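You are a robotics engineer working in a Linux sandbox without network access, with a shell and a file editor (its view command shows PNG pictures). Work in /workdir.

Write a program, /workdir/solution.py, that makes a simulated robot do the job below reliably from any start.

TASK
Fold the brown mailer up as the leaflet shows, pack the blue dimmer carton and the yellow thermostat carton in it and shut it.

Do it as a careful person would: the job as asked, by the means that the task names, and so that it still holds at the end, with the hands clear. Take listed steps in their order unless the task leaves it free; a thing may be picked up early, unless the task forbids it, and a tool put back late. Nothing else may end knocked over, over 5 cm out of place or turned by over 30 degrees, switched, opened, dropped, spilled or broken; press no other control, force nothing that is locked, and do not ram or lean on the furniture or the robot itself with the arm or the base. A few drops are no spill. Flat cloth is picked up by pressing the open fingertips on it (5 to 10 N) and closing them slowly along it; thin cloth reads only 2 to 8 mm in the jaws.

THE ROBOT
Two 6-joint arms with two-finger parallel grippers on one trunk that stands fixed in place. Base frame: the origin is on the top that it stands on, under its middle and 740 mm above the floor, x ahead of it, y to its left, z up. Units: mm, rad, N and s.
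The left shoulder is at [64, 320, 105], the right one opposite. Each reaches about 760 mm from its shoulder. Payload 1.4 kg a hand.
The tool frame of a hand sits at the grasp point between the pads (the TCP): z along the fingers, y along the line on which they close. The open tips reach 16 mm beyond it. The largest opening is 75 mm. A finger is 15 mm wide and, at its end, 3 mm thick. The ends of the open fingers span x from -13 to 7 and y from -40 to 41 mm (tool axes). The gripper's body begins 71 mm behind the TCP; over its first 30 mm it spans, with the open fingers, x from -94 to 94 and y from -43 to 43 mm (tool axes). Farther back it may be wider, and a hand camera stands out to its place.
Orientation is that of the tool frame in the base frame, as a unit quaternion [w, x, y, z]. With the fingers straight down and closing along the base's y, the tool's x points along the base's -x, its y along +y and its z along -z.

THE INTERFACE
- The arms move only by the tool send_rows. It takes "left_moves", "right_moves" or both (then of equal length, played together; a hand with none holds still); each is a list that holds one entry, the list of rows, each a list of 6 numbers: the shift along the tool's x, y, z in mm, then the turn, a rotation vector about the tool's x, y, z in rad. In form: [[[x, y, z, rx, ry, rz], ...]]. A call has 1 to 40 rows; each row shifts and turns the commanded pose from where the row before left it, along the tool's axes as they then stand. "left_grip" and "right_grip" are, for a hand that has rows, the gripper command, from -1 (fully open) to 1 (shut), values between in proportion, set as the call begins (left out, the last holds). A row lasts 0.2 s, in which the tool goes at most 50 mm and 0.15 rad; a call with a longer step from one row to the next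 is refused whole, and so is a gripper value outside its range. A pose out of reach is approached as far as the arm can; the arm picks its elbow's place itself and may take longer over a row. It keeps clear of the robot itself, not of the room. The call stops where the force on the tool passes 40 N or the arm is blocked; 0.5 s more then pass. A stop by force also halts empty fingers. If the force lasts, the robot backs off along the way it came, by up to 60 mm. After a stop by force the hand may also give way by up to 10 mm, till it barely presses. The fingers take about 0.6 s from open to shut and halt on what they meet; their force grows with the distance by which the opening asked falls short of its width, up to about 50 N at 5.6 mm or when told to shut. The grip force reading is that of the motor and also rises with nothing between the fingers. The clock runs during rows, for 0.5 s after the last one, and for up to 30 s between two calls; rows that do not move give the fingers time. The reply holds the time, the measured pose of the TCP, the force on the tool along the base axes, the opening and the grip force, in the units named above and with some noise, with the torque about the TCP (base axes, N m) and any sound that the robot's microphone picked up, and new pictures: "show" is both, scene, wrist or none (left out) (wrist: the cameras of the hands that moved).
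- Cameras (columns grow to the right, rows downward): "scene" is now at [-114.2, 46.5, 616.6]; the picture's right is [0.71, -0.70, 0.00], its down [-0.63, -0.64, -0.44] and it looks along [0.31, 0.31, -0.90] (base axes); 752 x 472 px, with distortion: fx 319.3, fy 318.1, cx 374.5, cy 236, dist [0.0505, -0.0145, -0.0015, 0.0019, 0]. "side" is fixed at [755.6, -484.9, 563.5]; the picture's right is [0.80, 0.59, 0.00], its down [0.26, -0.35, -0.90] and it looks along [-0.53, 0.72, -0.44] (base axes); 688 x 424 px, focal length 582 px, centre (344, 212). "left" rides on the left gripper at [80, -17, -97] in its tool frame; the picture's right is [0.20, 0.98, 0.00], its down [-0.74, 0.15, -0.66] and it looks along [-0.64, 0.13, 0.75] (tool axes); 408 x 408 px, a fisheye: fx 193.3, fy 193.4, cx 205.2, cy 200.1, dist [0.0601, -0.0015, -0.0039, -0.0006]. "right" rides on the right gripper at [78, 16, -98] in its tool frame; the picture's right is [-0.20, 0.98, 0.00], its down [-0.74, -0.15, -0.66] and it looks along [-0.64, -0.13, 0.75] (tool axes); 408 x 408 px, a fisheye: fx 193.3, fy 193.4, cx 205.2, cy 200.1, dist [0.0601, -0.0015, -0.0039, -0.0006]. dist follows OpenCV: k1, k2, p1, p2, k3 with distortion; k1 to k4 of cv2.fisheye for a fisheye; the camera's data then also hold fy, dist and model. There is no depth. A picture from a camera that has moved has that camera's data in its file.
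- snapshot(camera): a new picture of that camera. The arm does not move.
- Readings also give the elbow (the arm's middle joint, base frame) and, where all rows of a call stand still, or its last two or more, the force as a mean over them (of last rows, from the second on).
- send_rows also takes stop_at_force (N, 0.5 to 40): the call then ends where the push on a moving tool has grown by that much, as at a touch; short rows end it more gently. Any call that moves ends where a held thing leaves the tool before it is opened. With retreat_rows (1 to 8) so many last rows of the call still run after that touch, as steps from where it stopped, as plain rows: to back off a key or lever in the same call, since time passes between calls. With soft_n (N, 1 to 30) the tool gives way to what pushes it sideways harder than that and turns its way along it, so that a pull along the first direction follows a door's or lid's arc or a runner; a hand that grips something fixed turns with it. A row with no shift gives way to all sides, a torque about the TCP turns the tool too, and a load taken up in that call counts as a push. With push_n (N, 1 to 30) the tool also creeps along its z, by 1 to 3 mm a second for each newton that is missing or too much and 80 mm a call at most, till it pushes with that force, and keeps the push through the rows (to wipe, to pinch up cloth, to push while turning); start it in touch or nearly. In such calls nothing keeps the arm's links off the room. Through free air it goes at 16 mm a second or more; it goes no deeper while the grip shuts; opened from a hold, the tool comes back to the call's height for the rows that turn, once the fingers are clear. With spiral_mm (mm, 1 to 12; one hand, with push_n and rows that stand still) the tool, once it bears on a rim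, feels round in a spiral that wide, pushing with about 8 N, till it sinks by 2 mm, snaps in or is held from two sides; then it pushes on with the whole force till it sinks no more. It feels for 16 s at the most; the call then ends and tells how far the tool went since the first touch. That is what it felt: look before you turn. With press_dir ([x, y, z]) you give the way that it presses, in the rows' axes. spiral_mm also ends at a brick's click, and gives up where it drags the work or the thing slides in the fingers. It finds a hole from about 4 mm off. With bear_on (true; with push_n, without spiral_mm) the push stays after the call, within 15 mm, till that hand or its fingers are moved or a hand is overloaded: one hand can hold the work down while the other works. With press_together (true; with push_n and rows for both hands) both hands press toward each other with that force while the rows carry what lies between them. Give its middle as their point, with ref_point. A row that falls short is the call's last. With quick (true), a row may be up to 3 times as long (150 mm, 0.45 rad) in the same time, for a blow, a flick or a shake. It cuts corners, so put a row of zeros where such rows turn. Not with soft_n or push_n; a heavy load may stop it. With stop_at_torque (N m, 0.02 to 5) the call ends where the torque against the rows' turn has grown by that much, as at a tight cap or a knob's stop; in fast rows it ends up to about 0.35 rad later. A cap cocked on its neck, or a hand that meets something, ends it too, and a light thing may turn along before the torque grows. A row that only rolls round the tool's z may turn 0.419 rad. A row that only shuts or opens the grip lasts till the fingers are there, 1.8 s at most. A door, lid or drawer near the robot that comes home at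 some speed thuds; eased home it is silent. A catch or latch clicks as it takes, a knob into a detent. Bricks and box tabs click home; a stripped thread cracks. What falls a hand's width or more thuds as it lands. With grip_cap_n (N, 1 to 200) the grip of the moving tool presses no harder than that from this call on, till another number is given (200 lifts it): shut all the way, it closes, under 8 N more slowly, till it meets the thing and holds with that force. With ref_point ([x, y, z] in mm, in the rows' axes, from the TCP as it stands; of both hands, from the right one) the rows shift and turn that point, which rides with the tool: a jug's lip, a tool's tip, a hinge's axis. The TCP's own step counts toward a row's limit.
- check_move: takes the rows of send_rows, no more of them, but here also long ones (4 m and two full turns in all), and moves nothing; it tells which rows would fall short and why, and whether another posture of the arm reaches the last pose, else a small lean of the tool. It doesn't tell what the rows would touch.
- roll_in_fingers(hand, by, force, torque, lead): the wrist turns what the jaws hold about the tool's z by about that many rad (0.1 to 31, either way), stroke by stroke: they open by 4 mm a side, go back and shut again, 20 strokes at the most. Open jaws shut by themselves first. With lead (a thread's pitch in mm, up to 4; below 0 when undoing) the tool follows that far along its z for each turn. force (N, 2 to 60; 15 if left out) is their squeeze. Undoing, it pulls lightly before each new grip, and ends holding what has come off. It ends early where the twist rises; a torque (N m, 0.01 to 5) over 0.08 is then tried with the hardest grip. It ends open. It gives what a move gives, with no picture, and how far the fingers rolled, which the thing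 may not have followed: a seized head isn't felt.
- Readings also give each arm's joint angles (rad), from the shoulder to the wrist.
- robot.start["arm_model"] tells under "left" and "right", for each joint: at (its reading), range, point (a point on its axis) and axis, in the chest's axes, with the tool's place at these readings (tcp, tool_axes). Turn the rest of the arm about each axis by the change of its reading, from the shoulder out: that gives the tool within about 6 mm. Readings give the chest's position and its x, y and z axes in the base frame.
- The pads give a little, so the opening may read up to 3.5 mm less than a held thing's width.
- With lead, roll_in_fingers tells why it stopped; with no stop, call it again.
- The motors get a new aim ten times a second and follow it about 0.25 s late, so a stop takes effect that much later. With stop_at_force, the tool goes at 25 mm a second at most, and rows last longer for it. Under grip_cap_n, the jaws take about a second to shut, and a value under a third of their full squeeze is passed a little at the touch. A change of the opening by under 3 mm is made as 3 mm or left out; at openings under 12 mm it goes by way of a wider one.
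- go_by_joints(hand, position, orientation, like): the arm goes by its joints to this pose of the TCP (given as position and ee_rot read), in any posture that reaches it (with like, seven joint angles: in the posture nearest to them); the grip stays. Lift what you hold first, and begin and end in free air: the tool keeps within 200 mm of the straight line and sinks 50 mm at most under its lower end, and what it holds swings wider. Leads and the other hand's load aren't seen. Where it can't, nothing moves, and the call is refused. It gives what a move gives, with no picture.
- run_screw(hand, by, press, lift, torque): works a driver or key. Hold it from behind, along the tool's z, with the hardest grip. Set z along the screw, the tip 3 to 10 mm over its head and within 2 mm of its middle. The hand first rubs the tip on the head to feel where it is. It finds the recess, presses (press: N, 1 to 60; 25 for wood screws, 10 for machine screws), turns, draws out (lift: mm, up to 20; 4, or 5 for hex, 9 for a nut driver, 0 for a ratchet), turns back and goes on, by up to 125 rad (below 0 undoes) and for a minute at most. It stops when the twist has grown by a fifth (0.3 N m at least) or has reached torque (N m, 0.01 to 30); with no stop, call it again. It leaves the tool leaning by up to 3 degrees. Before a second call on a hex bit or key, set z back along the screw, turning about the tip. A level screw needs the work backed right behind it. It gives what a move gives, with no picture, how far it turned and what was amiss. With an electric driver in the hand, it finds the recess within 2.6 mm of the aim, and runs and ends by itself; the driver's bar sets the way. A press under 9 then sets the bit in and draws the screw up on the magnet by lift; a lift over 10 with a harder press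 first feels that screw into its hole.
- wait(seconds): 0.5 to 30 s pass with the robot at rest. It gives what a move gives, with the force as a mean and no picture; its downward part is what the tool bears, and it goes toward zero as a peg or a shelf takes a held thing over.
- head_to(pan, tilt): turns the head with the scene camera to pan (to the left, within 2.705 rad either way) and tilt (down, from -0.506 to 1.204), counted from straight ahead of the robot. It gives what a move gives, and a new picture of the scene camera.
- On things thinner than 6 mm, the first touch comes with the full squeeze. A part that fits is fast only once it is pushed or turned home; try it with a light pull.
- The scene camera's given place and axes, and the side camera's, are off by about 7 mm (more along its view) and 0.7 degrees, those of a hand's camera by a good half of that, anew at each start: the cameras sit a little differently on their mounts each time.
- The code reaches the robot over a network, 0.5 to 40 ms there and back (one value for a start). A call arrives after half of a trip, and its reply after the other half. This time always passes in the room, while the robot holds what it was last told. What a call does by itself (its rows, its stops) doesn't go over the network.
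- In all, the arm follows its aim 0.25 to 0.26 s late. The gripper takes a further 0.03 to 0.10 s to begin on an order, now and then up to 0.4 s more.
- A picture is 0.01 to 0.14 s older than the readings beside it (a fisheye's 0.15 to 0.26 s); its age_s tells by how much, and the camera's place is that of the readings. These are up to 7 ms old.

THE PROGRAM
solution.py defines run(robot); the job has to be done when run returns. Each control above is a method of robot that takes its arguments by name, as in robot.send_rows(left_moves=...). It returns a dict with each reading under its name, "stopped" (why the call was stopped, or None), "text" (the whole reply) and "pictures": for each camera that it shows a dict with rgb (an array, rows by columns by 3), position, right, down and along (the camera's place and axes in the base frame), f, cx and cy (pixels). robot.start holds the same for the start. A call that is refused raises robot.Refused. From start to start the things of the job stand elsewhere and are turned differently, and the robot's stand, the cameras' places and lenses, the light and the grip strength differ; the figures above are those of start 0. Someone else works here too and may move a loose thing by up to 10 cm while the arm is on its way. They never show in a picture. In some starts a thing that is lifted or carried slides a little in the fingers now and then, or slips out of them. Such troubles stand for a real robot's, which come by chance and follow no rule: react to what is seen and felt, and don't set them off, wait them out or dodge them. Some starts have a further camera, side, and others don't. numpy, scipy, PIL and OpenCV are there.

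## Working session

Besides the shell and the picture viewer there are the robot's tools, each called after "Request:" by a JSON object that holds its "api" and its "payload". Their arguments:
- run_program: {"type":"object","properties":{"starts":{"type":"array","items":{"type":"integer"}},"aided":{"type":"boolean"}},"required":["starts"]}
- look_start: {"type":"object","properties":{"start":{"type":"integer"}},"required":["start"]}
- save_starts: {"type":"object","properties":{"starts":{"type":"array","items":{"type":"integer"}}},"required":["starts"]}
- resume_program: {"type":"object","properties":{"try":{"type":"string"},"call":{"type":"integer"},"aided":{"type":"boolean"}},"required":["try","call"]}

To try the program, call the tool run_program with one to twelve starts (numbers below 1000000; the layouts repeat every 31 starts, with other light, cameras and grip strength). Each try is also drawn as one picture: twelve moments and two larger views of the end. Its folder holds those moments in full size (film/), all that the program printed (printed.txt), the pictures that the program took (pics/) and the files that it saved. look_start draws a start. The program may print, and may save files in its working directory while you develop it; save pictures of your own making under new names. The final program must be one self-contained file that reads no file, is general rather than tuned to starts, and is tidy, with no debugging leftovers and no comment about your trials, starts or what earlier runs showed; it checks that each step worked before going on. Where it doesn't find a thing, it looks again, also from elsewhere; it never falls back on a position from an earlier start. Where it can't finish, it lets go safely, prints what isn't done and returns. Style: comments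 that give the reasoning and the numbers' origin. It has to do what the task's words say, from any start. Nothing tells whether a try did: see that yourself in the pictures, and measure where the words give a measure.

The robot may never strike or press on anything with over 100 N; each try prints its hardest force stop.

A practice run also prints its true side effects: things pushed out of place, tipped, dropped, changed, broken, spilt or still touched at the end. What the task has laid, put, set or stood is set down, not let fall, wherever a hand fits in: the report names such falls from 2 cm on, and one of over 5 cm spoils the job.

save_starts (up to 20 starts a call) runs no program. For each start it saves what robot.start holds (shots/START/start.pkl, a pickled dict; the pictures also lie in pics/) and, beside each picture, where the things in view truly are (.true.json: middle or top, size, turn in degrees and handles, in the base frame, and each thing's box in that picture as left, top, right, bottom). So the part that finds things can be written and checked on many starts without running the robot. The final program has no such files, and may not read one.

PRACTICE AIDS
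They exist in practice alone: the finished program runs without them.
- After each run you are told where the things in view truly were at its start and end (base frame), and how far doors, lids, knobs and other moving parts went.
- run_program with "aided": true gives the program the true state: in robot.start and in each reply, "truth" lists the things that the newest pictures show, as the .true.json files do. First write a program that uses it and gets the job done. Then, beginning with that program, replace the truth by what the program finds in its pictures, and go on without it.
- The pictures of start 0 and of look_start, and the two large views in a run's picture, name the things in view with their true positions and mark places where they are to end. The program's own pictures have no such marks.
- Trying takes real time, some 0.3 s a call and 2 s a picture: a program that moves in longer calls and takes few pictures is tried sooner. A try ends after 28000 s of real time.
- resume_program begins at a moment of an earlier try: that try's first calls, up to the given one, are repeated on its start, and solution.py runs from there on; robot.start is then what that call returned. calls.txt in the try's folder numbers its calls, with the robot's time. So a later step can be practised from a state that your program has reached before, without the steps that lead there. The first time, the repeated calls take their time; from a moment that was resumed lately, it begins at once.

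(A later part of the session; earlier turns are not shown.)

View /workdir/tmp/a.png

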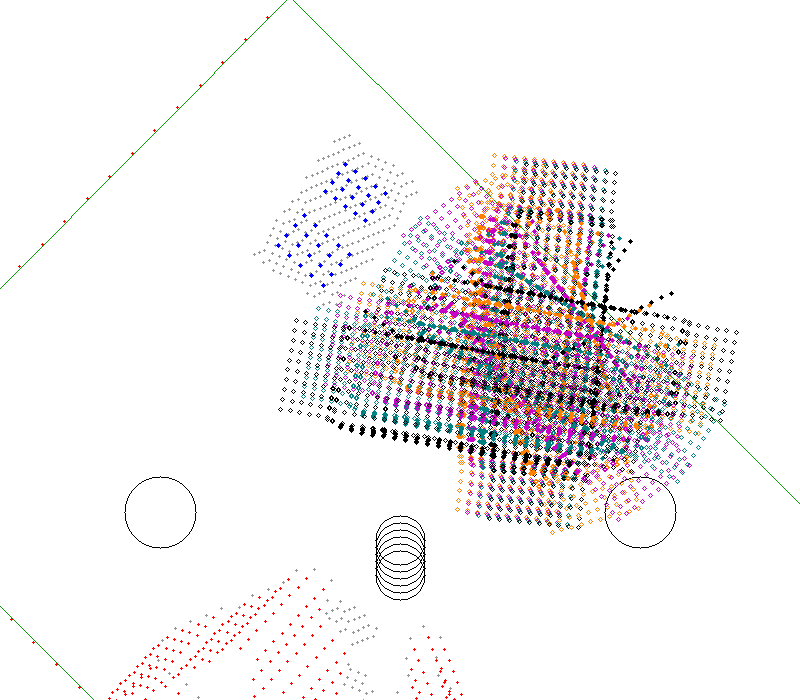

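```bash
cd /workdir && cat src/a_geom.py src/b_flat.py
```

```text
import re
from contextlib import contextmanager, suppress
from functools import partial
from itertools import islice, product

import cv2
import numpy as np
from scipy.ndimage import map_coordinates
from scipy.optimize import least_squares, minimize
from scipy.spatial import cKDTree
from scipy.spatial.distance import cdist

RAD = np.pi / 180
UP = np.array([0., 0., 1.])


class Trouble(Exception):
    """A step could not be done; the text says which."""


# ------------------------------------------------------------------ geometry

def vec(*a):
    return np.array(a, float)


def unit(v):
    return np.asarray(v, float) / np.linalg.norm(v)


def rot(w):
    return cv2.Rodrigues(np.array(w, float))[0]


def rot_z(a):
    return rot([0, 0, a])


def rotvec(R):
    v = vec(R[2, 1] - R[1, 2], R[0, 2] - R[2, 0], R[1, 0] - R[0, 1]) / 2
    s, c = np.linalg.norm(v), (np.trace(R) - 1) / 2
    if c < -.9:
        return cv2.Rodrigues(R)[0][:, 0]
    return v * (np.arctan2(s, c) / s if s > 1e-9 else 1)


def from_quat(q):
    v = np.array(q[1:], float)
    return rot(unit(v) * 2 * np.arctan2(np.linalg.norm(v), q[0]))


def to_quat(R):
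    turn = rotvec(R)
    angle = np.linalg.norm(turn)
    return np.r_[np.cos(angle / 2), turn / 2 * np.sinc(angle / 2 / np.pi)]


def wrap(a):
    return (a + np.pi) % (2 * np.pi) - np.pi


def sind(a):
    return np.sin(np.asarray(a) * RAD)


def cosd(a):
    return np.cos(np.asarray(a) * RAD)


def tool(tilt, toward, camera):
    """Tool axes: the fingers lean by `tilt` from straight down so that their tips lead in the
    direction `toward`; the camera side (tool x) faces `camera`. All three are in degrees."""
    upright = rot_z(camera * RAD) @ np.diag([1., -1., -1.])
    return rot(vec(sind(toward), -cosd(toward), 0) * tilt * RAD) @ upright


# ------------------------------------------------------------------ the arms' kinematics
# Link lengths and ranges are those of robot.start["arm_model"]. The wrist axes are such that
# the inverse has a closed form, so every row can be checked before it is sent.

JOINT_LOW = vec(-2.583, -1.536, .035, -1.536, -1.536, -2.059)
JOINT_HIGH = vec(3.019, 2.059, 3.054, 1.536, 1.536, 2.059)
JOINT_STIFFNESS = vec(80, 80, 80, 10, 10, 10) * 1e3      # N mm per rad, from sag under known pushes
WRIST_TO_TCP = vec(44, 0, 166.3)
TIP = vec(0, 0, 16)                      # middle of the fingertips, in tool axes


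def forward(q, shoulder):
    a, b, c = np.cumsum(q[1:4])
    r = 20 + 264 * np.sin(a) + 245 * np.sin(b) - 60 * np.cos(b) + 74 * np.sin(c)
    z = 264 * np.cos(a) + 245 * np.cos(b) + 60 * np.sin(b) + 74 * np.cos(c)
    R = rot_z(q[0]) @ rot([0, c, 0]) @ rot([q[4], 0, 0]) @ rot_z(q[5])
    return shoulder + vec(r * np.cos(q[0]), r * np.sin(q[0]), z) + R @ WRIST_TO_TCP, R


def inverse(p, R, shoulder):
    """Joint angles for a TCP pose, and how far the arm is from being stretched out (100 mm as one)."""
    w = p - R @ WRIST_TO_TCP - shoulder
    q1 = np.arctan2(w[1], w[0])
    m = rot_z(-q1) @ R
    c = np.arctan2(m[0, 2], m[2, 2]) % (2 * np.pi)
    r, z = np.hypot(w[0], w[1]) - 20 - 74 * np.sin(c), w[2] - 74 * np.cos(c)
    fore, d = np.hypot(245, 60), np.hypot(r, z)
    e = np.arccos(np.clip((d * d - 264 ** 2 - fore ** 2) / (2 * 264 * fore), -1, 1))
    a = np.arctan2(r, z) - np.arctan2(fore * np.sin(e), 264 + fore * np.cos(e))
    q3 = e + np.arctan2(60, 245)
    q = vec(q1, a, q3, c - a - q3, -np.arcsin(np.clip(m[1, 2], -1, 1)), np.arctan2(m[1, 0], m[1, 1]))
    return q, (510 - d) / 100


def to_segment(points, a, b):
    u = np.clip(((points - a) * (b - a)).sum(-1) / ((b - a) ** 2).sum(-1), 0, 1)
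    return np.linalg.norm(points - a - u[..., None] * (b - a), axis=-1)


# Balls round the hand's camera, rack ends, fingertips and wrist (tool axes, radius); their sizes and
# those of the robot's foot, upper arm and mast are fitted to what check_move refuses.
HAND_BALLS = vec([88, 0, -108, 28], [17, 0, -112, 20], [-79, 50, -72, 15], [-79, -50, -72, 15], [0, 35, -15, 24],
                 [0, -35, -15, 24], [-60, 0, -157, 40])


def body_gap(q, shoulder):
    """How far (mm) the hand is from its own arm, the other arm's foot and the head's mast, and its camera from its arm's plate."""
    p, R = forward(q, shoulder)
    balls, out = HAND_BALLS[:, :3] @ R.T + p, vec(np.cos(q[0]), np.sin(q[0]), 0)
    pivot, (x, y, z) = shoulder + 20 * out, shoulder
    elbow = pivot + 264 * (np.sin(q[1]) * out + np.cos(q[1]) * UP)
    rods = vec((x, y, 0, *pivot, 58), (*pivot, *elbow, 45), (x, -y, 0, x, -y, z, 58), (25, 0, 0, -181, 0, 612, 50),
               (x, y - 115, 0, x, y + 115, 0, 48))
    gaps = to_segment(balls[:, None], rods[:, :3], rods[:, 3:6]) - HAND_BALLS[:, 3:] - rods[:, 6]
    return min(gaps[:, :4].min(), gaps[0, 4])


def arm_balls(q, shoulder, opening):
    """Balls (x, y, z, radius) that wrap the whole arm: fingers, the plate that they run on, motor, camera, links."""
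    p, R = forward(q, shoulder)
    w, camera = opening / 2, -17 * np.sign(shoulder[1])
    half = vec([0, w + 1, 9, 7], [-7, w + 3, -8, 12], [-14, w + 5, -32, 18], [-10, w + 8, -56, 18], [-48, w + 5, -50, 16],
               [-80, 33, -82, 18], [-44, 33, -84, 18], [-8, 33, -84, 18], [-78, 10, -72, 18])
    hand = np.vstack([np.stack([half, half * [1, -1, 1, 1]], 1).reshape(-1, 4), [-44, 0, -120, 32], [-44, 0, -162, 34],
                      [10, camera * .4, -118, 12], [35, camera * .6, -114, 12], [60, camera * .8, -110, 12],
                      [86, camera, -104, 17]])
    out = vec(np.cos(q[0]), np.sin(q[0]), 0)
    upper, fore, last = (np.sin(a) * out + np.cos(a) * UP for a in np.cumsum(q[1:4]))
    wrist = p - R @ WRIST_TO_TCP
    across = np.cross(UP, out)
    links = [wrist - 74 * last - u * fore for u in np.linspace(0, 245, 8)] + [wrist + 58 * np.cross(last, across)]
    links += [shoulder + 20 * out + u * upper for u in np.linspace(0, 264, 7)]
    links += [links[-1] - 18 * fore + u * across for u in (-25, 25)]     # the elbow's housing is wider, and stands out behind
    return np.vstack([np.c_[hand[:, :3] @ R.T + p, hand[:, 3]], np.c_[links, np.repeat([36, 45], [8, 10])]])


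def gap_between(a, b):
    return (cdist(a[:, :3], b[:, :3]) - a[:, 3:] - b[:, 3]).min()


# ------------------------------------------------------------------ cameras

def tints(colour):
    """log(R/G) and log(G/B), which hardly change with the light's strength or with shade."""
    logs = np.log(colour + 6)
    return logs[..., 0] - logs[..., 1], logs[..., 1] - logs[..., 2]


TOP_TINT = vec(-.19, .13)                # of the green top in neutral light; card is then at (0.18, 0.26)


def balanced(colour):
    """A picture without its colour cast, which is judged by the commonest green in it."""
    red, yellow = tints(colour[::4, ::4][colour[::4, ::4, 1] > 60])
    greenness = np.exp(np.minimum(yellow - red, .36) / .06)              # in any cast the top weighs 50 times as much as grey or card
    counts = np.histogram2d(red, yellow, 60, [(-.5, .1), (-.15, .45)], weights=greenness)[0]
    peak = np.unravel_index(cv2.GaussianBlur(counts, (0, 0), 2).argmax(), counts.shape) * vec(.01, .01) + (-.495, -.145)
    top = np.hypot(red - peak[0], yellow - peak[1]) < .06
    if top.sum() < 300 or peak[1] - peak[0] < .17:
        return colour
    cast = vec(np.median(red[top]), np.median(yellow[top])) - TOP_TINT
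    return np.maximum((colour + 6) * np.exp([-cast[0], 0, cast[1]]) - 6, 0).astype(np.float32)


class View:
    """A picture with its lens, the best known place of its camera, and balls round the arms as they then stood."""

    def __init__(self, picture, balls=()):
        self.balls = balls
        self.fisheye = picture.get('model') == 'fisheye'
        self.dist = picture.get('dist', [0] * 5)
        self.focal = vec(picture['f'], picture.get('fy', picture['f']))
        self.centre = vec(picture['cx'], picture['cy'])
        u, _, v = np.linalg.svd(np.array([picture[k] for k in ('right', 'down', 'along')]).T)
        self.R, self.t = self.given = u @ v, np.array(picture['position'], float)
        self.smooth = balanced(cv2.GaussianBlur(picture['rgb'].astype(np.float32), (0, 0), .7))

    def project(self, points, shift=None):
        """Pixels of points; far outside the picture for those that the lens cannot see."""
        R, t = (self.R, self.t) if shift is None else self.shifted(shift)
        c, d = (np.asarray(points, float) - t) @ R, self.dist
        if self.fisheye:
            r = np.hypot(c[..., 0], c[..., 1]) + 1e-9
            angle = np.arctan2(r, c[..., 2])
            a2 = angle * angle
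            k = angle * (1 + a2 * (d[0] + a2 * (d[1] + a2 * (d[2] + a2 * d[3])))) / r
            x, y, seen = c[..., 0] * k, c[..., 1] * k, angle < 1.3
        else:
            z = np.maximum(c[..., 2], 1e-3)
            x, y = c[..., 0] / z, c[..., 1] / z
            r2 = x * x + y * y
            k, seen = 1 + r2 * (d[0] + r2 * (d[1] + r2 * d[4])), r2 < 2.6
            x, y = (x * k + 2 * d[2] * x * y + d[3] * (r2 + 2 * x * x),
                    y * k + d[2] * (r2 + 2 * y * y) + 2 * d[3] * x * y)
        return np.where(seen[..., None], np.stack([x, y], -1) * self.focal + self.centre, -1e4)

    def shifted(self, shift):
        """The camera's pose after a small move: three mm, then three turns as mm at 200 mm."""
        return rot(shift[3:] / 200) @ self.R, self.t + shift[:3]

    def move(self, shift):
        self.R, self.t = self.shifted(shift)

    def jacobian(self, points, normals):
        """How far the points' pixels go along `normals` for each part of a small camera move."""
        uv = self.project(points)
        return np.array([((self.project(points, e) - uv) * normals).sum(1) for e in np.eye(6) * .01]).T / .01

    def across(self, points, tangents, outward):
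        """Pixels of edge points and the edge's normals in the picture, pointing outward."""
        uv = self.project(points)
        along = self.project(points + tangents) - uv
        n = np.c_[along[:, 1], -along[:, 0]]
        n /= np.linalg.norm(n, axis=1)[:, None] + 1e-9
        return uv, n * np.sign(((self.project(points + outward) - uv) * n).sum(1))[:, None]


def remounted(given, shift):
    """A camera's pose when it sits off on its mount by a small move in its own axes."""
    R, t = given
    return R @ rot(shift[3:] / 200), t + R @ shift[:3]


def sample(image, uv, outside=0.):
    return map_coordinates(image, [uv[..., 1], uv[..., 0]], order=1, cval=outside)


def profiles(image, uv, normals, reach, outside=0.):
    """The image across each edge point, at every half pixel up to `reach`."""
    s = np.arange(-reach, reach + .01, .5)
    return s, sample(image, uv[:, None] + normals[:, None] * s[:, None], outside)


def peaks(s, strength, least):
    """Where each profile's edge strength peaks (the centroid of the peak), and whether it does."""
    k, top = strength.argmax(1), strength.max(1)
    w = np.clip(strength - top[:, None] / 2, 0, None) * (abs(np.arange(len(s)) - k[:, None]) < 4)
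    return (w * s).sum(1) / (w.sum(1) + 1e-9), (top > least) & (k > 0) & (k < len(s) - 1)


# ------------------------------------------------------------------ the flat blank
# Mailer axes: origin under the middle of the floor panel, X along the front wall, Y toward the
# lid. Sizes (mm) are measured on the blank; the card is 3 mm thick.

# Free edges of the +X half; None breaks the line at slits and tabs, which show badly.
OUTLINE = [(10, -121.3), (90, -121.3), None, (91, -119.5), (119.5, -117.3), (145, -103.5), (145, -64.5), None,
           (147, -60), (156, -60), None, (163, -56), (223, -53), (223, -42), None, (223, -18), (223, 18), None,
           (223, 42), (223, 53), (163, 56), None, (156, 60), (147, 60), None, (145, 64.5), (145, 103.5),
           (119.5, 117.3), None, (100, 129), (116, 143.5), (128, 160), (135.5, 173), (135.5, 208), (83, 227), None,
           (77, 238), (77, 270), (74, 281), (66, 289), (55, 291.5), (0, 291.5)]
SLOTS = [(84.2, 18), (84.2, 43), (89.3, 43), (89.3, 18), (84.2, 18), None,
         (84.2, -43), (84.2, -18), (89.3, -18), (89.3, -43), (84.2, -43)]


def edge_points(line, spacing=4):
    """Points and outward normals along a line of the +X half and its mirror image."""
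    out = []
    for a, b in zip(line, line[1:]):
        if a and b:
            a, b = vec(*a, 0), vec(*b, 0)
            n = max(1, int(np.linalg.norm(b - a) / spacing))
            out += [np.r_[a + (b - a) * (i + .5) / n, np.cross(unit(b - a), UP)] for i in range(n)]
    out = np.vstack([out, np.array(out) * [-1, 1, 1, -1, 1, 1]])
    return out[:, :3], out[:, 3:]


RIM, WITH_SLOTS = edge_points(OUTLINE), edge_points(OUTLINE + [None] + SLOTS)


def placed(pose, points):
    """Base-frame places of points given in mailer axes; pose is (x, y, yaw)."""
    return np.asarray(points, float) @ rot_z(pose[2]).T + vec(pose[0], pose[1], 0)


def within(pose, points):
    return (np.asarray(points, float) - vec(pose[0], pose[1], 0)) @ rot_z(pose[2])


def redness(view):
    """log(R/G): above 0.1 on card, below -0.06 on the green top, whatever the shade."""
    return np.log((view.smooth[..., 0] + 6) / (view.smooth[..., 1] + 6))


def cardness(view):
    """+1 on card, -1 on the green top, 0 on whatever else may hide either."""
    red, (r, g, b) = redness(view), np.moveaxis(view.smooth + 6, 2, 0)
    return ((red > .1) & (red < .5) & (g > b * 1.05) & (g > 35)) * 1. - ((red < -.06) & (g > b) & (g > 35))


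def outline_probes(depth):
    """Points (mailer axes) `depth` inside and outside the blank's outline, and +1 or -1 for each."""
    points, out = RIM[0][::2], RIM[1][::2]
    return np.vstack([points - out * depth, points + out * depth]), np.repeat([1., -1.], len(points))


def aim_camera(view, pose):
    """Turn a hand's camera, which may be read 10 degrees wrong, to where the blank's outline matches best."""
    card, (points, signs) = cv2.GaussianBlur(cardness(view), (0, 0), 2), outline_probes(7)
    points, span = placed(pose, points), np.arange(-12, 13, 1.5)
    turns = [np.r_[0, 0, 0, view.R @ vec(a, b, c) * RAD * 200] for a in span for b in span for c in (-6, -3, 0, 3, 6)]
    view.move(max(turns, key=lambda turn: sample(card, view.project(points, turn)) @ signs))


def fit_camera(view, pose, reaches=(12, 7, 4, 3, 2.5)):
    """Move a view's camera till the flat blank at `pose` lies on its outline in the picture.
    Gives the information matrix of that camera pose, or None where too little shows."""
    red, turn = redness(view), rot_z(pose[2])
    for reach in reaches:
        flat, out = RIM if reach > 5 else WITH_SLOTS
        points, out = placed(pose, flat), out @ turn.T
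        points[:, 2] = np.where(((view.t - points) * out).sum(1) > 0, 0, 3)   # near edges show their foot
        uv, n = view.across(points, np.cross(UP, out), out)
        s, v = profiles(red, uv, n, reach + 2)
        lit = profiles(view.smooth[..., 1], uv, n, reach + 2)[1] > 30
        step = (v[:, 2:-6] - v[:, 6:-2]) * (v[:, :-8] > .1) * (v[:, 8:] < -.06) * lit[:, 8:]
        d, ok = peaks(s[4:-4], step, .1)
        if ok.sum() < 40:
            return None
        points, n, goal = points[ok], n[ok], (uv + n * d[:, None])[ok]
        for _ in range(4):
            miss, J = ((view.project(points) - goal) * n).sum(1), view.jacobian(points, n)
            w = 1 / (1 + (miss / (reach / 4)) ** 2)
            info = J.T @ (J * w[:, None])
            view.move(-np.linalg.solve(info + np.eye(6) * 1e-3, J.T @ (w * miss)))
    return info if (abs(miss) < 1).sum() > 60 and np.median(abs(miss)) < .5 else None


def finger_edges():
    """Points, tangents and outward normals (tool axes) of the open fingers' outline as their camera sees it."""
    outer, inner = np.arange(12., -47, -2), np.arange(12., -23, -2)
    lines = [(np.c_[0 * outer + 6, np.interp(outer, [-48, -12, 13], [59.1, 44.15, 39.7]), outer], 1),
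             (np.c_[np.interp(inner, [-24, -8, 0, 6, 13], [-35.1, -23.9, -18.4, -13, -6.7]), 0 * inner + 37.5, inner], -1)]
    half = np.vstack([np.c_[p, np.gradient(p, axis=0), np.tile([0, out, 0], (len(p), 1))] for p, out in lines])
    both = np.vstack([half, half * np.tile([1, -1, 1], 3)])
    return both[:, :3], both[:, 3:6], both[:, 6:]


def fit_mount(views, R, t):
    """A hand camera's true pose in tool axes, from where the open fingers show in its pictures.
    The given pose (R, t) is off by some 3.5 mm and 0.3 degrees, which sets the weights."""
    view, (points, tangents, out) = views[0], finger_edges()
    grey = np.max([v.smooth.mean(2) for v in views], 0)      # only the fingers are dark in all
    kept, view.R, view.t = (view.R, view.t), R, t
    total, prior = np.zeros(6), np.diag(vec(7, 7, 7, 1.7, 1.7, 1.7) ** -2.)
    for reach in (14, 10, 7, 5, 4, 3, 2.5, 2.5):
        uv, n = view.across(points, tangents, out)
        s, v = profiles(grey, uv, n, reach + 1)
        d, ok = peaks(s[2:-2], (v[:, 4:] - v[:, :-4]) * (v[:, :-4] < 100), 14)
        goal = uv + n * d[:, None]
        for _ in range(3):
            miss, J = ((view.project(points) - goal) * n).sum(1), view.jacobian(points, n)
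            w = ok / (1 + (miss / (reach / 5)) ** 2) / 6
            shift = -np.linalg.solve(J.T @ (J * w[:, None]) + prior, J.T @ (w * miss) + prior @ total)
            total += shift
            view.move(shift)
    mount, (view.R, view.t) = (view.R, view.t), kept
    return mount if (ok & (abs(miss) < 1)).mean() > .6 else (R, t)
```

```bash
cd /workdir && cat src/c_arm.py
```

```text
# ------------------------------------------------------------------ moving

MOST_LEAN = 20 * RAD


class Arm:
    """One arm. A `pose` is (fingertip middle, tool axes) as they truly lie in the base frame."""

    def __init__(self, name, start):
        self.name, self.side = name, 1 if name == 'right' else -1
        self.shoulder = vec(60, -300 * self.side, 105)
        self.offset = np.zeros(9)              # true less read: six joint angles, the shoulder's place
        self.load = None                       # the carton that it holds
        self.astray = False                    # whether its command is only roughly known
        self.read(start)
        self.command = self.reading
        view = View(start['pictures'][name])
        p, R = self.reading
        self.given_mount = self.mount = (R.T @ view.R, R.T @ (view.t - p))

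    def read(self, reply):
        if self.name + '_position' in reply:
            self.reading = (vec(*reply[self.name + '_position']), from_quat(reply[self.name + '_ee_rot']))
            self.force = vec(*reply.get(self.name + '_mean force', reply[self.name + '_wrist_force']))
            self.opening, self.posture = reply[self.name + '_gripper_width'], reply[self.name + '_joint angles']

    def joints(self, read=None):
        return inverse(*(read or self.reading), self.shoulder)[0]

    def true_tcp(self, q, offset):
        return forward(q + offset[:6], self.shoulder + offset[6:])

    def pose_at(self, q):
        p, R = self.true_tcp(q, self.offset)
        return p + R @ TIP, R

    def pose(self):
        return self.pose_at(self.joints())

    def aim(self):
        return self.pose_at(self.joints(self.command))

    def solve(self, pose):
        """The joint readings that put the hand at a pose, and their room (rad) to each of the limits;
        200 mm between the hand and the robot's body count as one radian."""
        p, R = pose[0] - pose[1] @ TIP, pose[1]
        q, stretch = inverse(p, R, self.shoulder + self.offset[6:])
        q = q - self.offset[:6]
        return q, np.r_[stretch, self.joint_rooms(q)]

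    def nearest(self, pose):
        """The joint readings for a pose. Where the joints lack room for it, the fingertips keep their place and
        the hand leans as little as will do; that lean (rad) is given too."""
        point, R = pose
        lean, tight = np.zeros(3), False
        for _ in range(7):
            q, rooms = self.solve((point, rot(lean) @ R))
            if rooms.min() > .02 or np.linalg.norm(lean) > MOST_LEAN:
                break
            tight = tight | (rooms <= .02)
            slopes = vec(*(self.solve((point, rot(lean + e) @ R))[1] - rooms for e in np.eye(3) * .01)).T[tight] / .01
            step = np.linalg.solve(slopes.T @ slopes + 1e-3 * np.eye(3), slopes.T @ np.maximum(.03 - rooms[tight], 0))
            lean += step * min(1, .12 / (np.linalg.norm(step) + 1e-9))
        return q, np.linalg.norm(lean) if rooms.min() > .02 else np.inf

    def joint_rooms(self, q):
        out = 20 + np.sin(np.cumsum(q[1:4])) @ (264, 252, 74)           # right over the shoulder, the wrist would swing the arm round
        return np.r_[np.minimum(q - JOINT_LOW, JOINT_HIGH - q), body_gap(q, self.shoulder) / 200, (out - 36) / 200]

    def balls(self, q=None, opening=None):
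        q = self.joints() if q is None else q
        balls = arm_balls(q + self.offset[:6], self.shoulder + self.offset[6:], self.opening if opening is None else opening)
        return np.vstack([balls, [*balls[:4, :3].mean(0), 40]]) if self.load else balls

    def room(self, poses):
        return min(self.solve(pose)[1].min() for pose in poses)

    def loaded(self, pose, force):
        """The pose to command so that the fingertips, at `pose`, press with `force` (N). The joints are
        springs; across the fingers the hand gives 5 mm for each newton, far too much to leave out."""
        q = self.solve(pose)[0]
        tip = self.pose_at(q)[0]
        torque = np.array([(self.pose_at(q + e)[0] - tip) @ force for e in np.eye(6) * 1e-4]) / 1e-4
        bend = torque / JOINT_STIFFNESS
        # An arm that stays much over 100 mm behind its command counts as blocked.
        return self.pose_at(q + bend * min(1, 85 / (np.linalg.norm(self.pose_at(q + bend)[0] - tip) + 1e-9)))

    def camera_at(self, q, offset):
        p, R = self.true_tcp(q, offset)
        return R @ self.mount[0], p + R @ self.mount[1]


def parked(arm, ahead, aside):
    return vec(ahead, -arm.side * aside, 110), tool(10, -arm.side * 30, 180)


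def as_balls(things):
    return np.pad(np.vstack([thing.cloud() for thing in things]), ((0, 0), (0, 1)))


def too_long(a, b):
    return np.linalg.norm(b[0] - a[0]) > 48 or np.linalg.norm(rotvec(a[1].T @ b[1])) > .145


def part_way(a, b, u):
    return a[0] + (b[0] - a[0]) * u, a[1] @ rot(rotvec(a[1].T @ b[1]) * u)


def find_route(arm, first, last, opening, obstacles):
    """Joint angles that lead from first to last clear of the table and of the obstacles (balls), or None.
    The way keeps 20 mm from everything, but for its ends, which may lie nearer."""
    def clearance(q):
        balls = arm.balls(q, opening)
        return min(gap_between(balls, obstacles), (balls[:, 2] - balls[:, 3]).min() - 3), balls[0, :3]

    ends = [clearance(first), clearance(last)]

    def free(a, b):
        steps = np.linspace(0, 1, int(abs(b - a).max() / .05) + 3)[1:]
        for u in steps[np.argsort(abs(steps - .5))]:
            q = a + (b - a) * u
            gap, tip = clearance(q)
            need = min(20, *(least - 3 + .25 * np.linalg.norm(tip - end) for least, end in ends))
            if gap < need or arm.joint_rooms(q).min() < 0 or q[2] < .4:          # under 0.4 the elbow is about to straighten
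                return False
        return True

    # Two trees grow from the ends, at random and ever wider, till they meet.
    random, trees = np.random.default_rng(0), ([[first]], [[last]])
    if free(first, last):
        return [last]
    for k in range(400):
        own, other = trees[k % 2], trees[1 - k % 2]
        q = first + (last - first) * random.random() + random.normal(size=6) * min(.15 + k / 200, .7) * vec(1, 1, 1, 1, .6, .6)
        way = min(own, key=lambda way: abs(way[-1] - q).max())
        q = np.clip(way[-1] + (q - way[-1]) * min(1, .5 / abs(q - way[-1]).max()), JOINT_LOW + .05, JOINT_HIGH - .05)
        if free(way[-1], q):
            own.append(way + [q])
            for rest in sorted(other, key=lambda way: abs(way[-1] - q).max())[:2]:
                if free(q, rest[-1]):
                    way = (own[-1] + rest[::-1])[::1 - k % 2 * 2]
                    short = [first]
                    while len(way) > 1:
                        way = way[next((i for i in range(len(way) - 1, 1, -1) if free(way[0], way[i])), 1):]
                        short.append(way[0])
                    return short[1:]
    return None


class Body:
    """Both arms and the cameras. `things` are what they have to keep clear of; each gives a cloud() of points."""

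    rehearses = False

    def __init__(self, robot):
        self.robot, self.things, self.clicks = robot, [], 0
        self.head_shift = np.zeros(6)          # how the head's camera sits off on its mount
        self.last_look = None                  # is called once, when the hands have travelled and are about to touch
        self.left, self.right = self.arms = [Arm(name, robot.start) for name in ('left', 'right')]

    def take(self, reply):
        for arm in self.arms:
            arm.read(reply)
        self.clicks += (reply.get('heard') or '').count('click')
        return reply

    def other(self, arm):
        return self.left if arm is self.right else self.right

    def balls(self):
        return np.vstack([arm.balls() for arm in self.arms])

    def wait(self, seconds):
        self.take(self.robot.wait(seconds=seconds))

    def move(self, paths, step=25, rest=1, grip=None, **options):
        """Take each arm of `paths` straight through its poses, at `step` mm a row, then stand for `rest` rows."""
        check, self.last_look = self.last_look, None
        if check:
            check()
        paths = {arm: list(p) if isinstance(p, list) else [p] for arm, p in paths.items()}
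        legs = max(1, *map(len, paths.values()))
        paths = {arm: ([arm.aim()] + p + (p[-1:] or [arm.aim()]) * legs) for arm, p in paths.items()}
        track = {arm: [] for arm in paths}
        for k in range(legs):
            n = max(max(np.linalg.norm(p[k + 1][0] - p[k][0]) / step,
                        np.linalg.norm(rotvec(p[k][1].T @ p[k + 1][1])) / .11) for p in paths.values())
            for arm, p in paths.items():
                for u in np.linspace(0, 1, max(1, int(np.ceil(n))) + 1)[1:]:
                    q, lean = arm.nearest(part_way(p[k], p[k + 1], u))
                    if lean > MOST_LEAN and (u == 1 or not track[arm]):
                        raise Trouble(f'the {arm.name} hand cannot reach {p[k + 1][0].round()}')
                    track[arm].append(q if lean <= MOST_LEAN else track[arm][-1])
        self.send(track, rest, grip or {}, options)

    def travel(self, arm, pose, opening):
        """Take an arm through free air to a pose, round whatever is in the way. An opening of None keeps the grip."""
        q, (goal, lean) = arm.joints(arm.command), arm.nearest(pose)
        things, balls = as_balls(self.things), arm.balls()
        apart_now = (cdist(things[:, :3], balls[:, :3]) - balls[:, 3]).min(1) > 25
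        for heeded in (things, things[apart_now]):                       # if need be, it may brush what it already stands against
            obstacles = np.vstack([self.other(arm).balls() + (0, 0, 0, 12), heeded])
            if route := lean < MOST_LEAN and find_route(arm, q, goal, max(opening or 0, arm.opening), obstacles):
                break
        else:
            raise Trouble(f'the {arm.name} hand has no way to {pose[0].round()}')
        track = []
        for corner in route:
            fine = q + (corner - q) * np.linspace(0, 1, 9)[:, None]
            ends = [forward(angles, arm.shoulder) for angles in fine]
            rows = 8 * max(max(np.linalg.norm(b - a) / 30, np.linalg.norm(rotvec(A.T @ B)) / .12)
                           for (a, A), (b, B) in zip(ends, ends[1:]))
            track += list(q + (corner - q) * np.linspace(0, 1, int(rows) + 2)[1:, None])
            q = corner
        self.send({arm: track}, 1, {} if opening is None else {arm: opening}, {})

    def send(self, track, rest, grip, options):
        for arm, width in grip.items():
            options[arm.name + '_grip'] = float(np.clip(1 - width / 37.5, -1, 1))
        self.play({arm: [forward(q, arm.shoulder) for q in angles + angles[-1:] * rest] for arm, angles in track.items()}, options)

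    def anchor(self, arm):
        """Rows count on from the commanded pose, which a stop leaves up to 20 mm and 6 degrees from the one that is read.
        Only go_by_joints sets it outright."""
        with suppress(self.robot.Refused):
            reply = self.robot.go_by_joints(hand=arm.name, position=arm.command[0].tolist(),
                                            orientation=to_quat(arm.command[1]).tolist(), like=list(arm.posture))
            arm.astray = bool(self.take(reply)['stopped'])

    def play(self, track, options, tries=5):
        """Send poses, as the arms read them, as rows."""
        if not tries:
            raise Trouble('a hand does not get on')
        for arm in track:
            if arm.astray:
                self.anchor(arm)
        track, k = {arm: [arm.command] + poses for arm, poses in track.items()}, 1
        while k < len(next(iter(track.values()))):
            if any(too_long(*poses[k - 1:k + 1]) for poses in track.values()):
                for poses in track.values():
                    poses.insert(k, part_way(*poses[k - 1:k + 1], .5))
            else:
                k += 1
        for first in range(1, k, 40):
            for arm, poses in track.items():
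                rows = []
                for p, R in poses[first:first + 40]:
                    p0, R0 = arm.command
                    rows.append(np.r_[R0.T @ (p - p0), rotvec(R0.T @ R)].round(6).tolist())
                    arm.command = (p, R)
                options[arm.name + '_moves'] = [rows]
            try:
                reply = self.take(self.robot.send_rows(**options))
            except self.robot.Refused as refusal:
                reply = {'stopped': str(refusal)}
            if reply['stopped']:
                meant = {arm: track.get(arm) or [arm.command] * k for arm in self.arms}
                for arm in self.arms:                                     # a stop unloads both arms
                    arm.command, arm.astray = arm.reading, True
                # Card that slides between the fingers counts as lost, though it is meant to slide: take up the push and go on.
                slid = re.search(r'row (\d+).*left the tool', reply['stopped'])
                if not slid or any(arm.load for arm in self.arms):
                    raise Trouble(reply['stopped'])
                row = min(first + int(slid[1]) - 1, k - 1)
                return self.play({arm: [part_way(arm.reading, poses[row], u) for u in (.3, .6, .85)] + poses[row:]
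                                  for arm, poses in meant.items()}, options, tries - 1)
            if 'out of reach' in reply['text']:                           # a row that only grazes a limit is left out
                short = re.search(r'row (\d+): .*short by ([\d.]+) mm', reply['text'])
                row = first + int(short[1]) - 1 if short else k
                for arm, poses in track.items():
                    arm.command, arm.astray = poses[row - 1] if short else arm.reading, True
                if not short or float(short[2]) > 15:
                    raise Trouble('a hand fell short of its way')
                return self.play({arm: poses[row + 2:] for arm, poses in track.items()}, options, tries - 1)

    def holds(self, arm, least=.8):
        """Shut jaws read 0 when they are empty, and 1.9 on one layer of card."""
        return arm.opening > least

    def where(self, arm, expected):
        return arm.pose()[0]

    def touch(self, poses, known=True):
        """Lower hands till they bear on what should lie right under them at `poses`. Where its height is known, correct
        the arms' heights by it: pictures fix the height only to 4 mm, more than the card is thick."""
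        def lowered(by):
            return {arm: (p - by * UP, R) for arm, (p, R) in poses.items()}

        self.move(lowered(-8), step=12, rest=0)
        for depth in (10, 16):
            self.move(lowered(depth), step=5, rest=2)
            # A free hand rests within 2 mm of its aim; 4.5 mm above it, it presses with about 5 N.
            landed = [arm for arm in poses if arm.pose()[0][2] - arm.aim()[0][2] > 4.5]
            if len(landed) == len(poses):
                break
        for arm in landed if known else ():
            arm.offset[8] -= arm.pose()[0][2] - poses[arm][0][2]
        return landed

    def head_view(self, pan=0):
        """A new picture of the head's camera, nearly as far down as it looks."""
        reply = self.take(self.robot.head_to(pan=float(pan), tilt=1.15))
        view = View(reply['pictures']['scene'], np.vstack([self.balls(), MAST, FEET]))
        view.R, view.t = remounted(view.given, self.head_shift)
        return view

    def hand_view(self, arm):
        """A new picture of a hand's camera, placed by the calibrated arm."""
        view = View(self.robot.snapshot(camera=arm.name)['pictures'][arm.name])
        view.R, view.t = arm.camera_at(arm.joints(), arm.offset)
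        return view
```

```bash
cd /workdir && cat src/d_cal.py src/e_drag.py src/h_pack.py
```

```text
# ------------------------------------------------------------------ calibration on the flat blank

AHEAD = vec(0, .46, 1.28, 1.40, 0, 0)     # joint angles: the hand points down, 340 mm ahead


# Ahead, aside and high (mm); tilt, its direction, and roll (degrees). They differ in all three wrist joints.
SURVEY_POSES = ((50, 0, 100, 10, 0, 0), (20, 70, 70, 30, -50, 40), (80, -50, 80, 25, 70, 70),
                (60, 60, 100, 15, 60, -10), (0, -40, 60, 35, -20, 20), (70, 0, 70, 15, -70, 70))


def survey_pose(arm, blank, number):
    """A pose from which a hand's camera sees the blank; it is made less extreme till the arm can take it."""
    dx, dy, z, tilt, toward, roll = SURVEY_POSES[number % len(SURVEY_POSES)]
    x, y, _ = placed(blank.pose, PIVOT)
    point = vec(np.clip(x, 200, 260) + dx, arm.side * np.clip(arm.side * y + dy, -260, 80), z)
    azimuth = np.arctan2(*(point - arm.shoulder)[1::-1]) / RAD
    for ease in np.linspace(0, .85, 6):
        pose = point, tool(tilt + 30 * ease, azimuth + arm.side * toward * (1 - ease), 180 + arm.side * roll * (1 - ease))
        if arm.room([pose]) > .1:
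            break
    return pose


class Survey:
    """Finds the arms' joint offsets and the head camera's true place from pictures of the flat
    blank: it is a large, flat target of known shape that every camera can see."""

    def __init__(self, body):
        self.body, self.poses, self.looks = body, [], []

    def count(self, arm):
        return sum(look[0] is arm for look in self.looks)

    def enter(self, pose, head_view, shots):
        """Take in the pictures of the blank at one place; `shots` has each arm's views with their joint angles.
        Gives the blank's pose as it then turns out."""
        self.poses.append(pose)
        self.add(head_view)
        for arm, views in shots.items():
            if arm.mount is arm.given_mount and views:
                arm.mount = fit_mount([view for view, _ in views], *arm.mount)
            for view, q in views:
                view.R, view.t = arm.camera_at(q, arm.offset)
                if self.count(arm) < 2:
                    aim_camera(view, self.poses[-1])
                self.add(view, arm, q)
        return self.poses[-1].copy()

    def add(self, view, arm=None, q=None):
        pose = self.poses[-1]
        info = fit_camera(view, pose)
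        if info is not None:
            # Edges are found to some 0.7 px; the joints' play lets a hand's camera wander by 1.2 mm more.
            spread = np.linalg.inv(info + np.eye(6) * 1e-4) * .5 + np.eye(6) * (1.5 if arm else .1)
            back = rot_z(-pose[2])
            self.looks.append((arm, q, view.given, len(self.poses) - 1, back @ view.R, back @ (view.t - placed(pose, [0, 0, 0])),
                               np.linalg.cholesky(np.linalg.inv(spread)).T))
            self.solve()

    def solve(self):
        arms = self.body.arms

        def misfit(x):
            offsets, head, poses = x[:18].reshape(2, 9), x[18:24], x[24:].reshape(-1, 3)
            out = [head / [6, 6, 10, 2.5, 2.5, 2.5], ((poses - self.poses) / [50, 50, .2]).ravel()]
            for arm, offset in zip(arms, offsets):
                # The hand lies 2 to 6 degrees off its reading, yet straight ahead only some millimetres.
                drift = arm.true_tcp(AHEAD, offset)[0] - forward(AHEAD, arm.shoulder)[0]
                out += [offset[:6] / RAD / [.6, .6, .6, 3.5, 3.5, 3.5], drift / 5]
            for arm, q, given, k, R, t, weight in self.looks:
                A, a = arm.camera_at(q, offsets[arms.index(arm)]) if arm else remounted(given, head)
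                miss = weight @ np.r_[a - placed(poses[k], t), rotvec(A @ (rot_z(poses[k, 2]) @ R).T) * 200]
                out.append(miss / (1 + miss @ miss / 25) ** .25)      # a wrong match counts for less
            return np.concatenate(out)

        x = np.r_[arms[0].offset, arms[1].offset, self.body.head_shift, np.ravel(self.poses)]
        x = least_squares(misfit, x, x_scale='jac', max_nfev=15).x
        arms[0].offset, arms[1].offset, self.body.head_shift = x[:9], x[9:18], x[18:24]
        self.poses = list(x[24:].reshape(-1, 3))


# ------------------------------------------------------------------ sliding the blank

# Places on the blank (mailer axes) where a fingertip can bear, 25 mm or more from its edge.
PRESS_POINTS = ([vec(x, y, 4) for x in (-55, 0, 55) for y in range(-95, 266, 45)]
                + [vec(s * x, y, 4) for s in (1, -1) for x in (110, 150, 195) for y in (-28, 28)]
                + [vec(s * 110, y, 4) for s in (1, -1) for y in (-88, 88)])
PIVOT = vec(0, 35, 0)                    # about the middle of the blank's area
TOP_FRICTION = .55                       # of card on the top, from the force that makes it slide


def between(a, b, u):
    """The blank's pose at the part `u` of a slide from a to b: it turns evenly about its middle."""
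    yaw = a[2] + wrap(b[2] - a[2]) * u
    middle = placed(a, PIVOT) * (1 - u) + placed(b, PIVOT) * u
    return np.r_[(middle - rot_z(yaw) @ PIVOT)[:2], yaw]


def bearing_pose(arm, point, turn):
    """Fingertips on a point; the camera is `turn` from facing the shoulder. Fingers that lean the way they are pushed dig in
    like a vaulter's pole, so they lean only as far as reach demands: beyond 400 mm the arm is soft enough to give way."""
    out = point - arm.shoulder
    azimuth = np.arctan2(out[1], out[0]) / RAD
    return point, tool(np.clip((np.hypot(*out[:2]) - 380) / 5, -turn / 9, 45), azimuth, azimuth + 180 + arm.side * turn)


def plan_strokes(body, room, points, a, b):
    """Ways in which the hands can each follow one of the blank's points from a to b, the best first: their poses, by arm."""
    options = {arm: [] for arm in body.arms}
    for point in points:
        way = np.array([placed(between(a, b, u), point) for u in np.linspace(0, 1, 7)])
        for arm in body.arms:
            if room.support(way) > 20 and np.linalg.norm((way - arm.shoulder)[:, :2], axis=1).min() > 185:
                for turn in (-45, 0, 45, 90):
                    path = [bearing_pose(arm, p, turn) for p in way]
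                    ease = arm.room(path[::3] + [(p + 45 * UP, R) for p, R in path[::6]])
                    if ease > .06:
                        options[arm].append((min(ease, .2), way, path, [arm.balls(arm.solve(pose)[0], 0) for pose in path[::2]]))
    # Far apart, the fingertips turn the blank without slipping; side by side, the arms do not cross.
    pairs = [(min(l[0], r[0]) * 500 + min(np.linalg.norm(l[1][0] - r[1][0]), 300), l, r)
             for l in options[body.left] for r in options[body.right] if (l[1] - r[1])[:, 1].min() > 40]
    for _, l, r in sorted(pairs, key=lambda pair: -pair[0]):
        if np.linalg.norm(l[1][0] - r[1][0]) > 130 and all(gap_between(*balls) > 30 for balls in zip(l[3], r[3])):
            yield {body.left: l[2], body.right: r[2]}


def stroke(body, _, paths, press=7):
    """Bear on the blank with both shut hands and slide it along their paths. Gives the part of them that was gone."""
    above = {arm: (path[0][0] + 45 * UP, path[0][1]) for arm, path in paths.items()}
    gaps = {arm: gap_between(arm.balls(arm.nearest(pose)[0], 0), body.other(arm).balls()) for arm, pose in above.items()}
    first = max(gaps, key=gaps.get)
    if gaps[first] < 25 and not body.rehearses:            # each stands where the other has to go
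        body.travel(body.other(first), parked(body.other(first), 300, 330), 0)
    for arm in (first, body.other(first)):
        body.travel(arm, above[arm], 0)
    body.touch({arm: path[0] for arm, path in paths.items()})
    pulled = {}
    for arm, path in paths.items():
        moves = np.gradient([p for p, _ in path], axis=0)
        pulls = moves / np.maximum(np.linalg.norm(moves, axis=1), 2)[:, None] * TOP_FRICTION
        pulled[arm] = [arm.loaded(pose, (pull - UP) * press) for pose, pull in zip(path, pulls)]
    # It goes by thirds: a fingertip that slips off the card sticks on the table. One that keeps hold lags by under 35 mm.
    for k in (2, 4, 6):
        body.move({arm: poses[k - 1:k + 1] for arm, poses in pulled.items()}, step=18, rest=k // 6)
        if any(np.linalg.norm((body.where(arm, poses[k][0]) - poses[k][0])[:2]) > 70 for arm, poses in pulled.items()):
            break
    # The sideways strain is let out first, or the fingers would flick the blank as they leave it.
    ends = {arm: body.where(arm, path[k][0]) for arm, path in paths.items()}
    body.move({arm: [(ends[arm] + z * UP, path[k][1]) for z in (0, 45)] for arm, path in paths.items()})
    return k / 6


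# ------------------------------------------------------------------ packing

PACKING = (0, None, -90, 25)             # pitched, so that the hand's plate clears the standing lid


def choose_grasp(body, carton):
    """The hand that takes a carton. Close to a shoulder its camera leaves no room to pitch it as for packing; the carton
    is then carried aslant, and swivels level between the pads as it is set down."""
    options = []
    for arm, carton.pose, pitch in product(body.arms, (carton.pose, carton.pose + (0, 0, np.pi)), (25, 12, 0, -12)):
        attitude = (0, None, -90, pitch)
        poses = [Hand(body, arm, carton, 1).pose(z * UP, attitude) for z in (0, 62)]
        joints, leans = zip(*map(arm.nearest, poses))
        gap = min(gap_between(arm.balls(q, 75), body.other(arm).balls()) for q in joints)
        cost = max(leans) - .3 * pitch * RAD - .1 * min(arm.room(poses), .3) + max(0, 60 - gap) / 100
        options.append((cost, arm, carton.pose, attitude))
    _, arm, carton.pose, carton.grasp = min(options, key=lambda option: option[0])
    return Hand(body, arm, carton, 1)


def take_carton(hand, carton):
    """Grip a carton across its width, 2 mm over what it stands on; that is felt, since it tells how low to set it down."""
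    body, low, grasp = hand.body, vec(0, 0, carton.foot + 3), carton.grasp
    hand.follow((low + 42 * UP, grasp), step=15)
    body.touch({hand.arm: hand.pose(low, grasp)}, known=False)
    low = low + hand.miss(low, grasp)[2] * UP
    body.note('landed')
    if low[2] > carton.foot + 15:
        raise Trouble(f'the fingers came down on the {carton.name}')
    hand.go((low + 2 * UP, grasp), rest=0)
    hand.go((low + 2 * UP, grasp), opening=0, rest=7, grip_cap_n=25)
    body.note('gripped')
    if not body.holds(hand.arm, carton.size[0] - 6):
        raise Trouble(f'the fingers missed the {carton.name}')
    hand.arm.load = carton
    hand.go((vec(0, 0, 92 if carton.foot == 3 else 55), grasp), step=15)


def set_down(hand, point, attitude):
    """Lower the hand's carton till it stands at a point, and let go of it."""
    body, carton, low = hand.body, hand.arm.load, point + 5 * UP
    lag = hand.follow((low + 76 * UP, attitude), (low + 28 * UP, attitude), step=15) * (1, 1, 0)
    if hand.miss(low + 28 * UP, attitude)[2] < 11:                    # held lightly, it swivels level
        hand.go((low + lag - 5 * UP, attitude), step=6, rest=3, opening=0, grip_cap_n=8)
    body.note('set')
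    if hand.miss(low, attitude)[2] > 14:
        hand.go((low + 85 * UP, attitude), step=15, opening=0, grip_cap_n=25)
        raise Trouble(f'the {carton.name} does not go down')
    hand.go((low + lag - 2 * UP, attitude), opening=carton.size[0] + 9, rest=4, grip_cap_n=200)
    hand.arm.load = None
    hand.go((low + vec(0, -8, 88), attitude), step=18)
```

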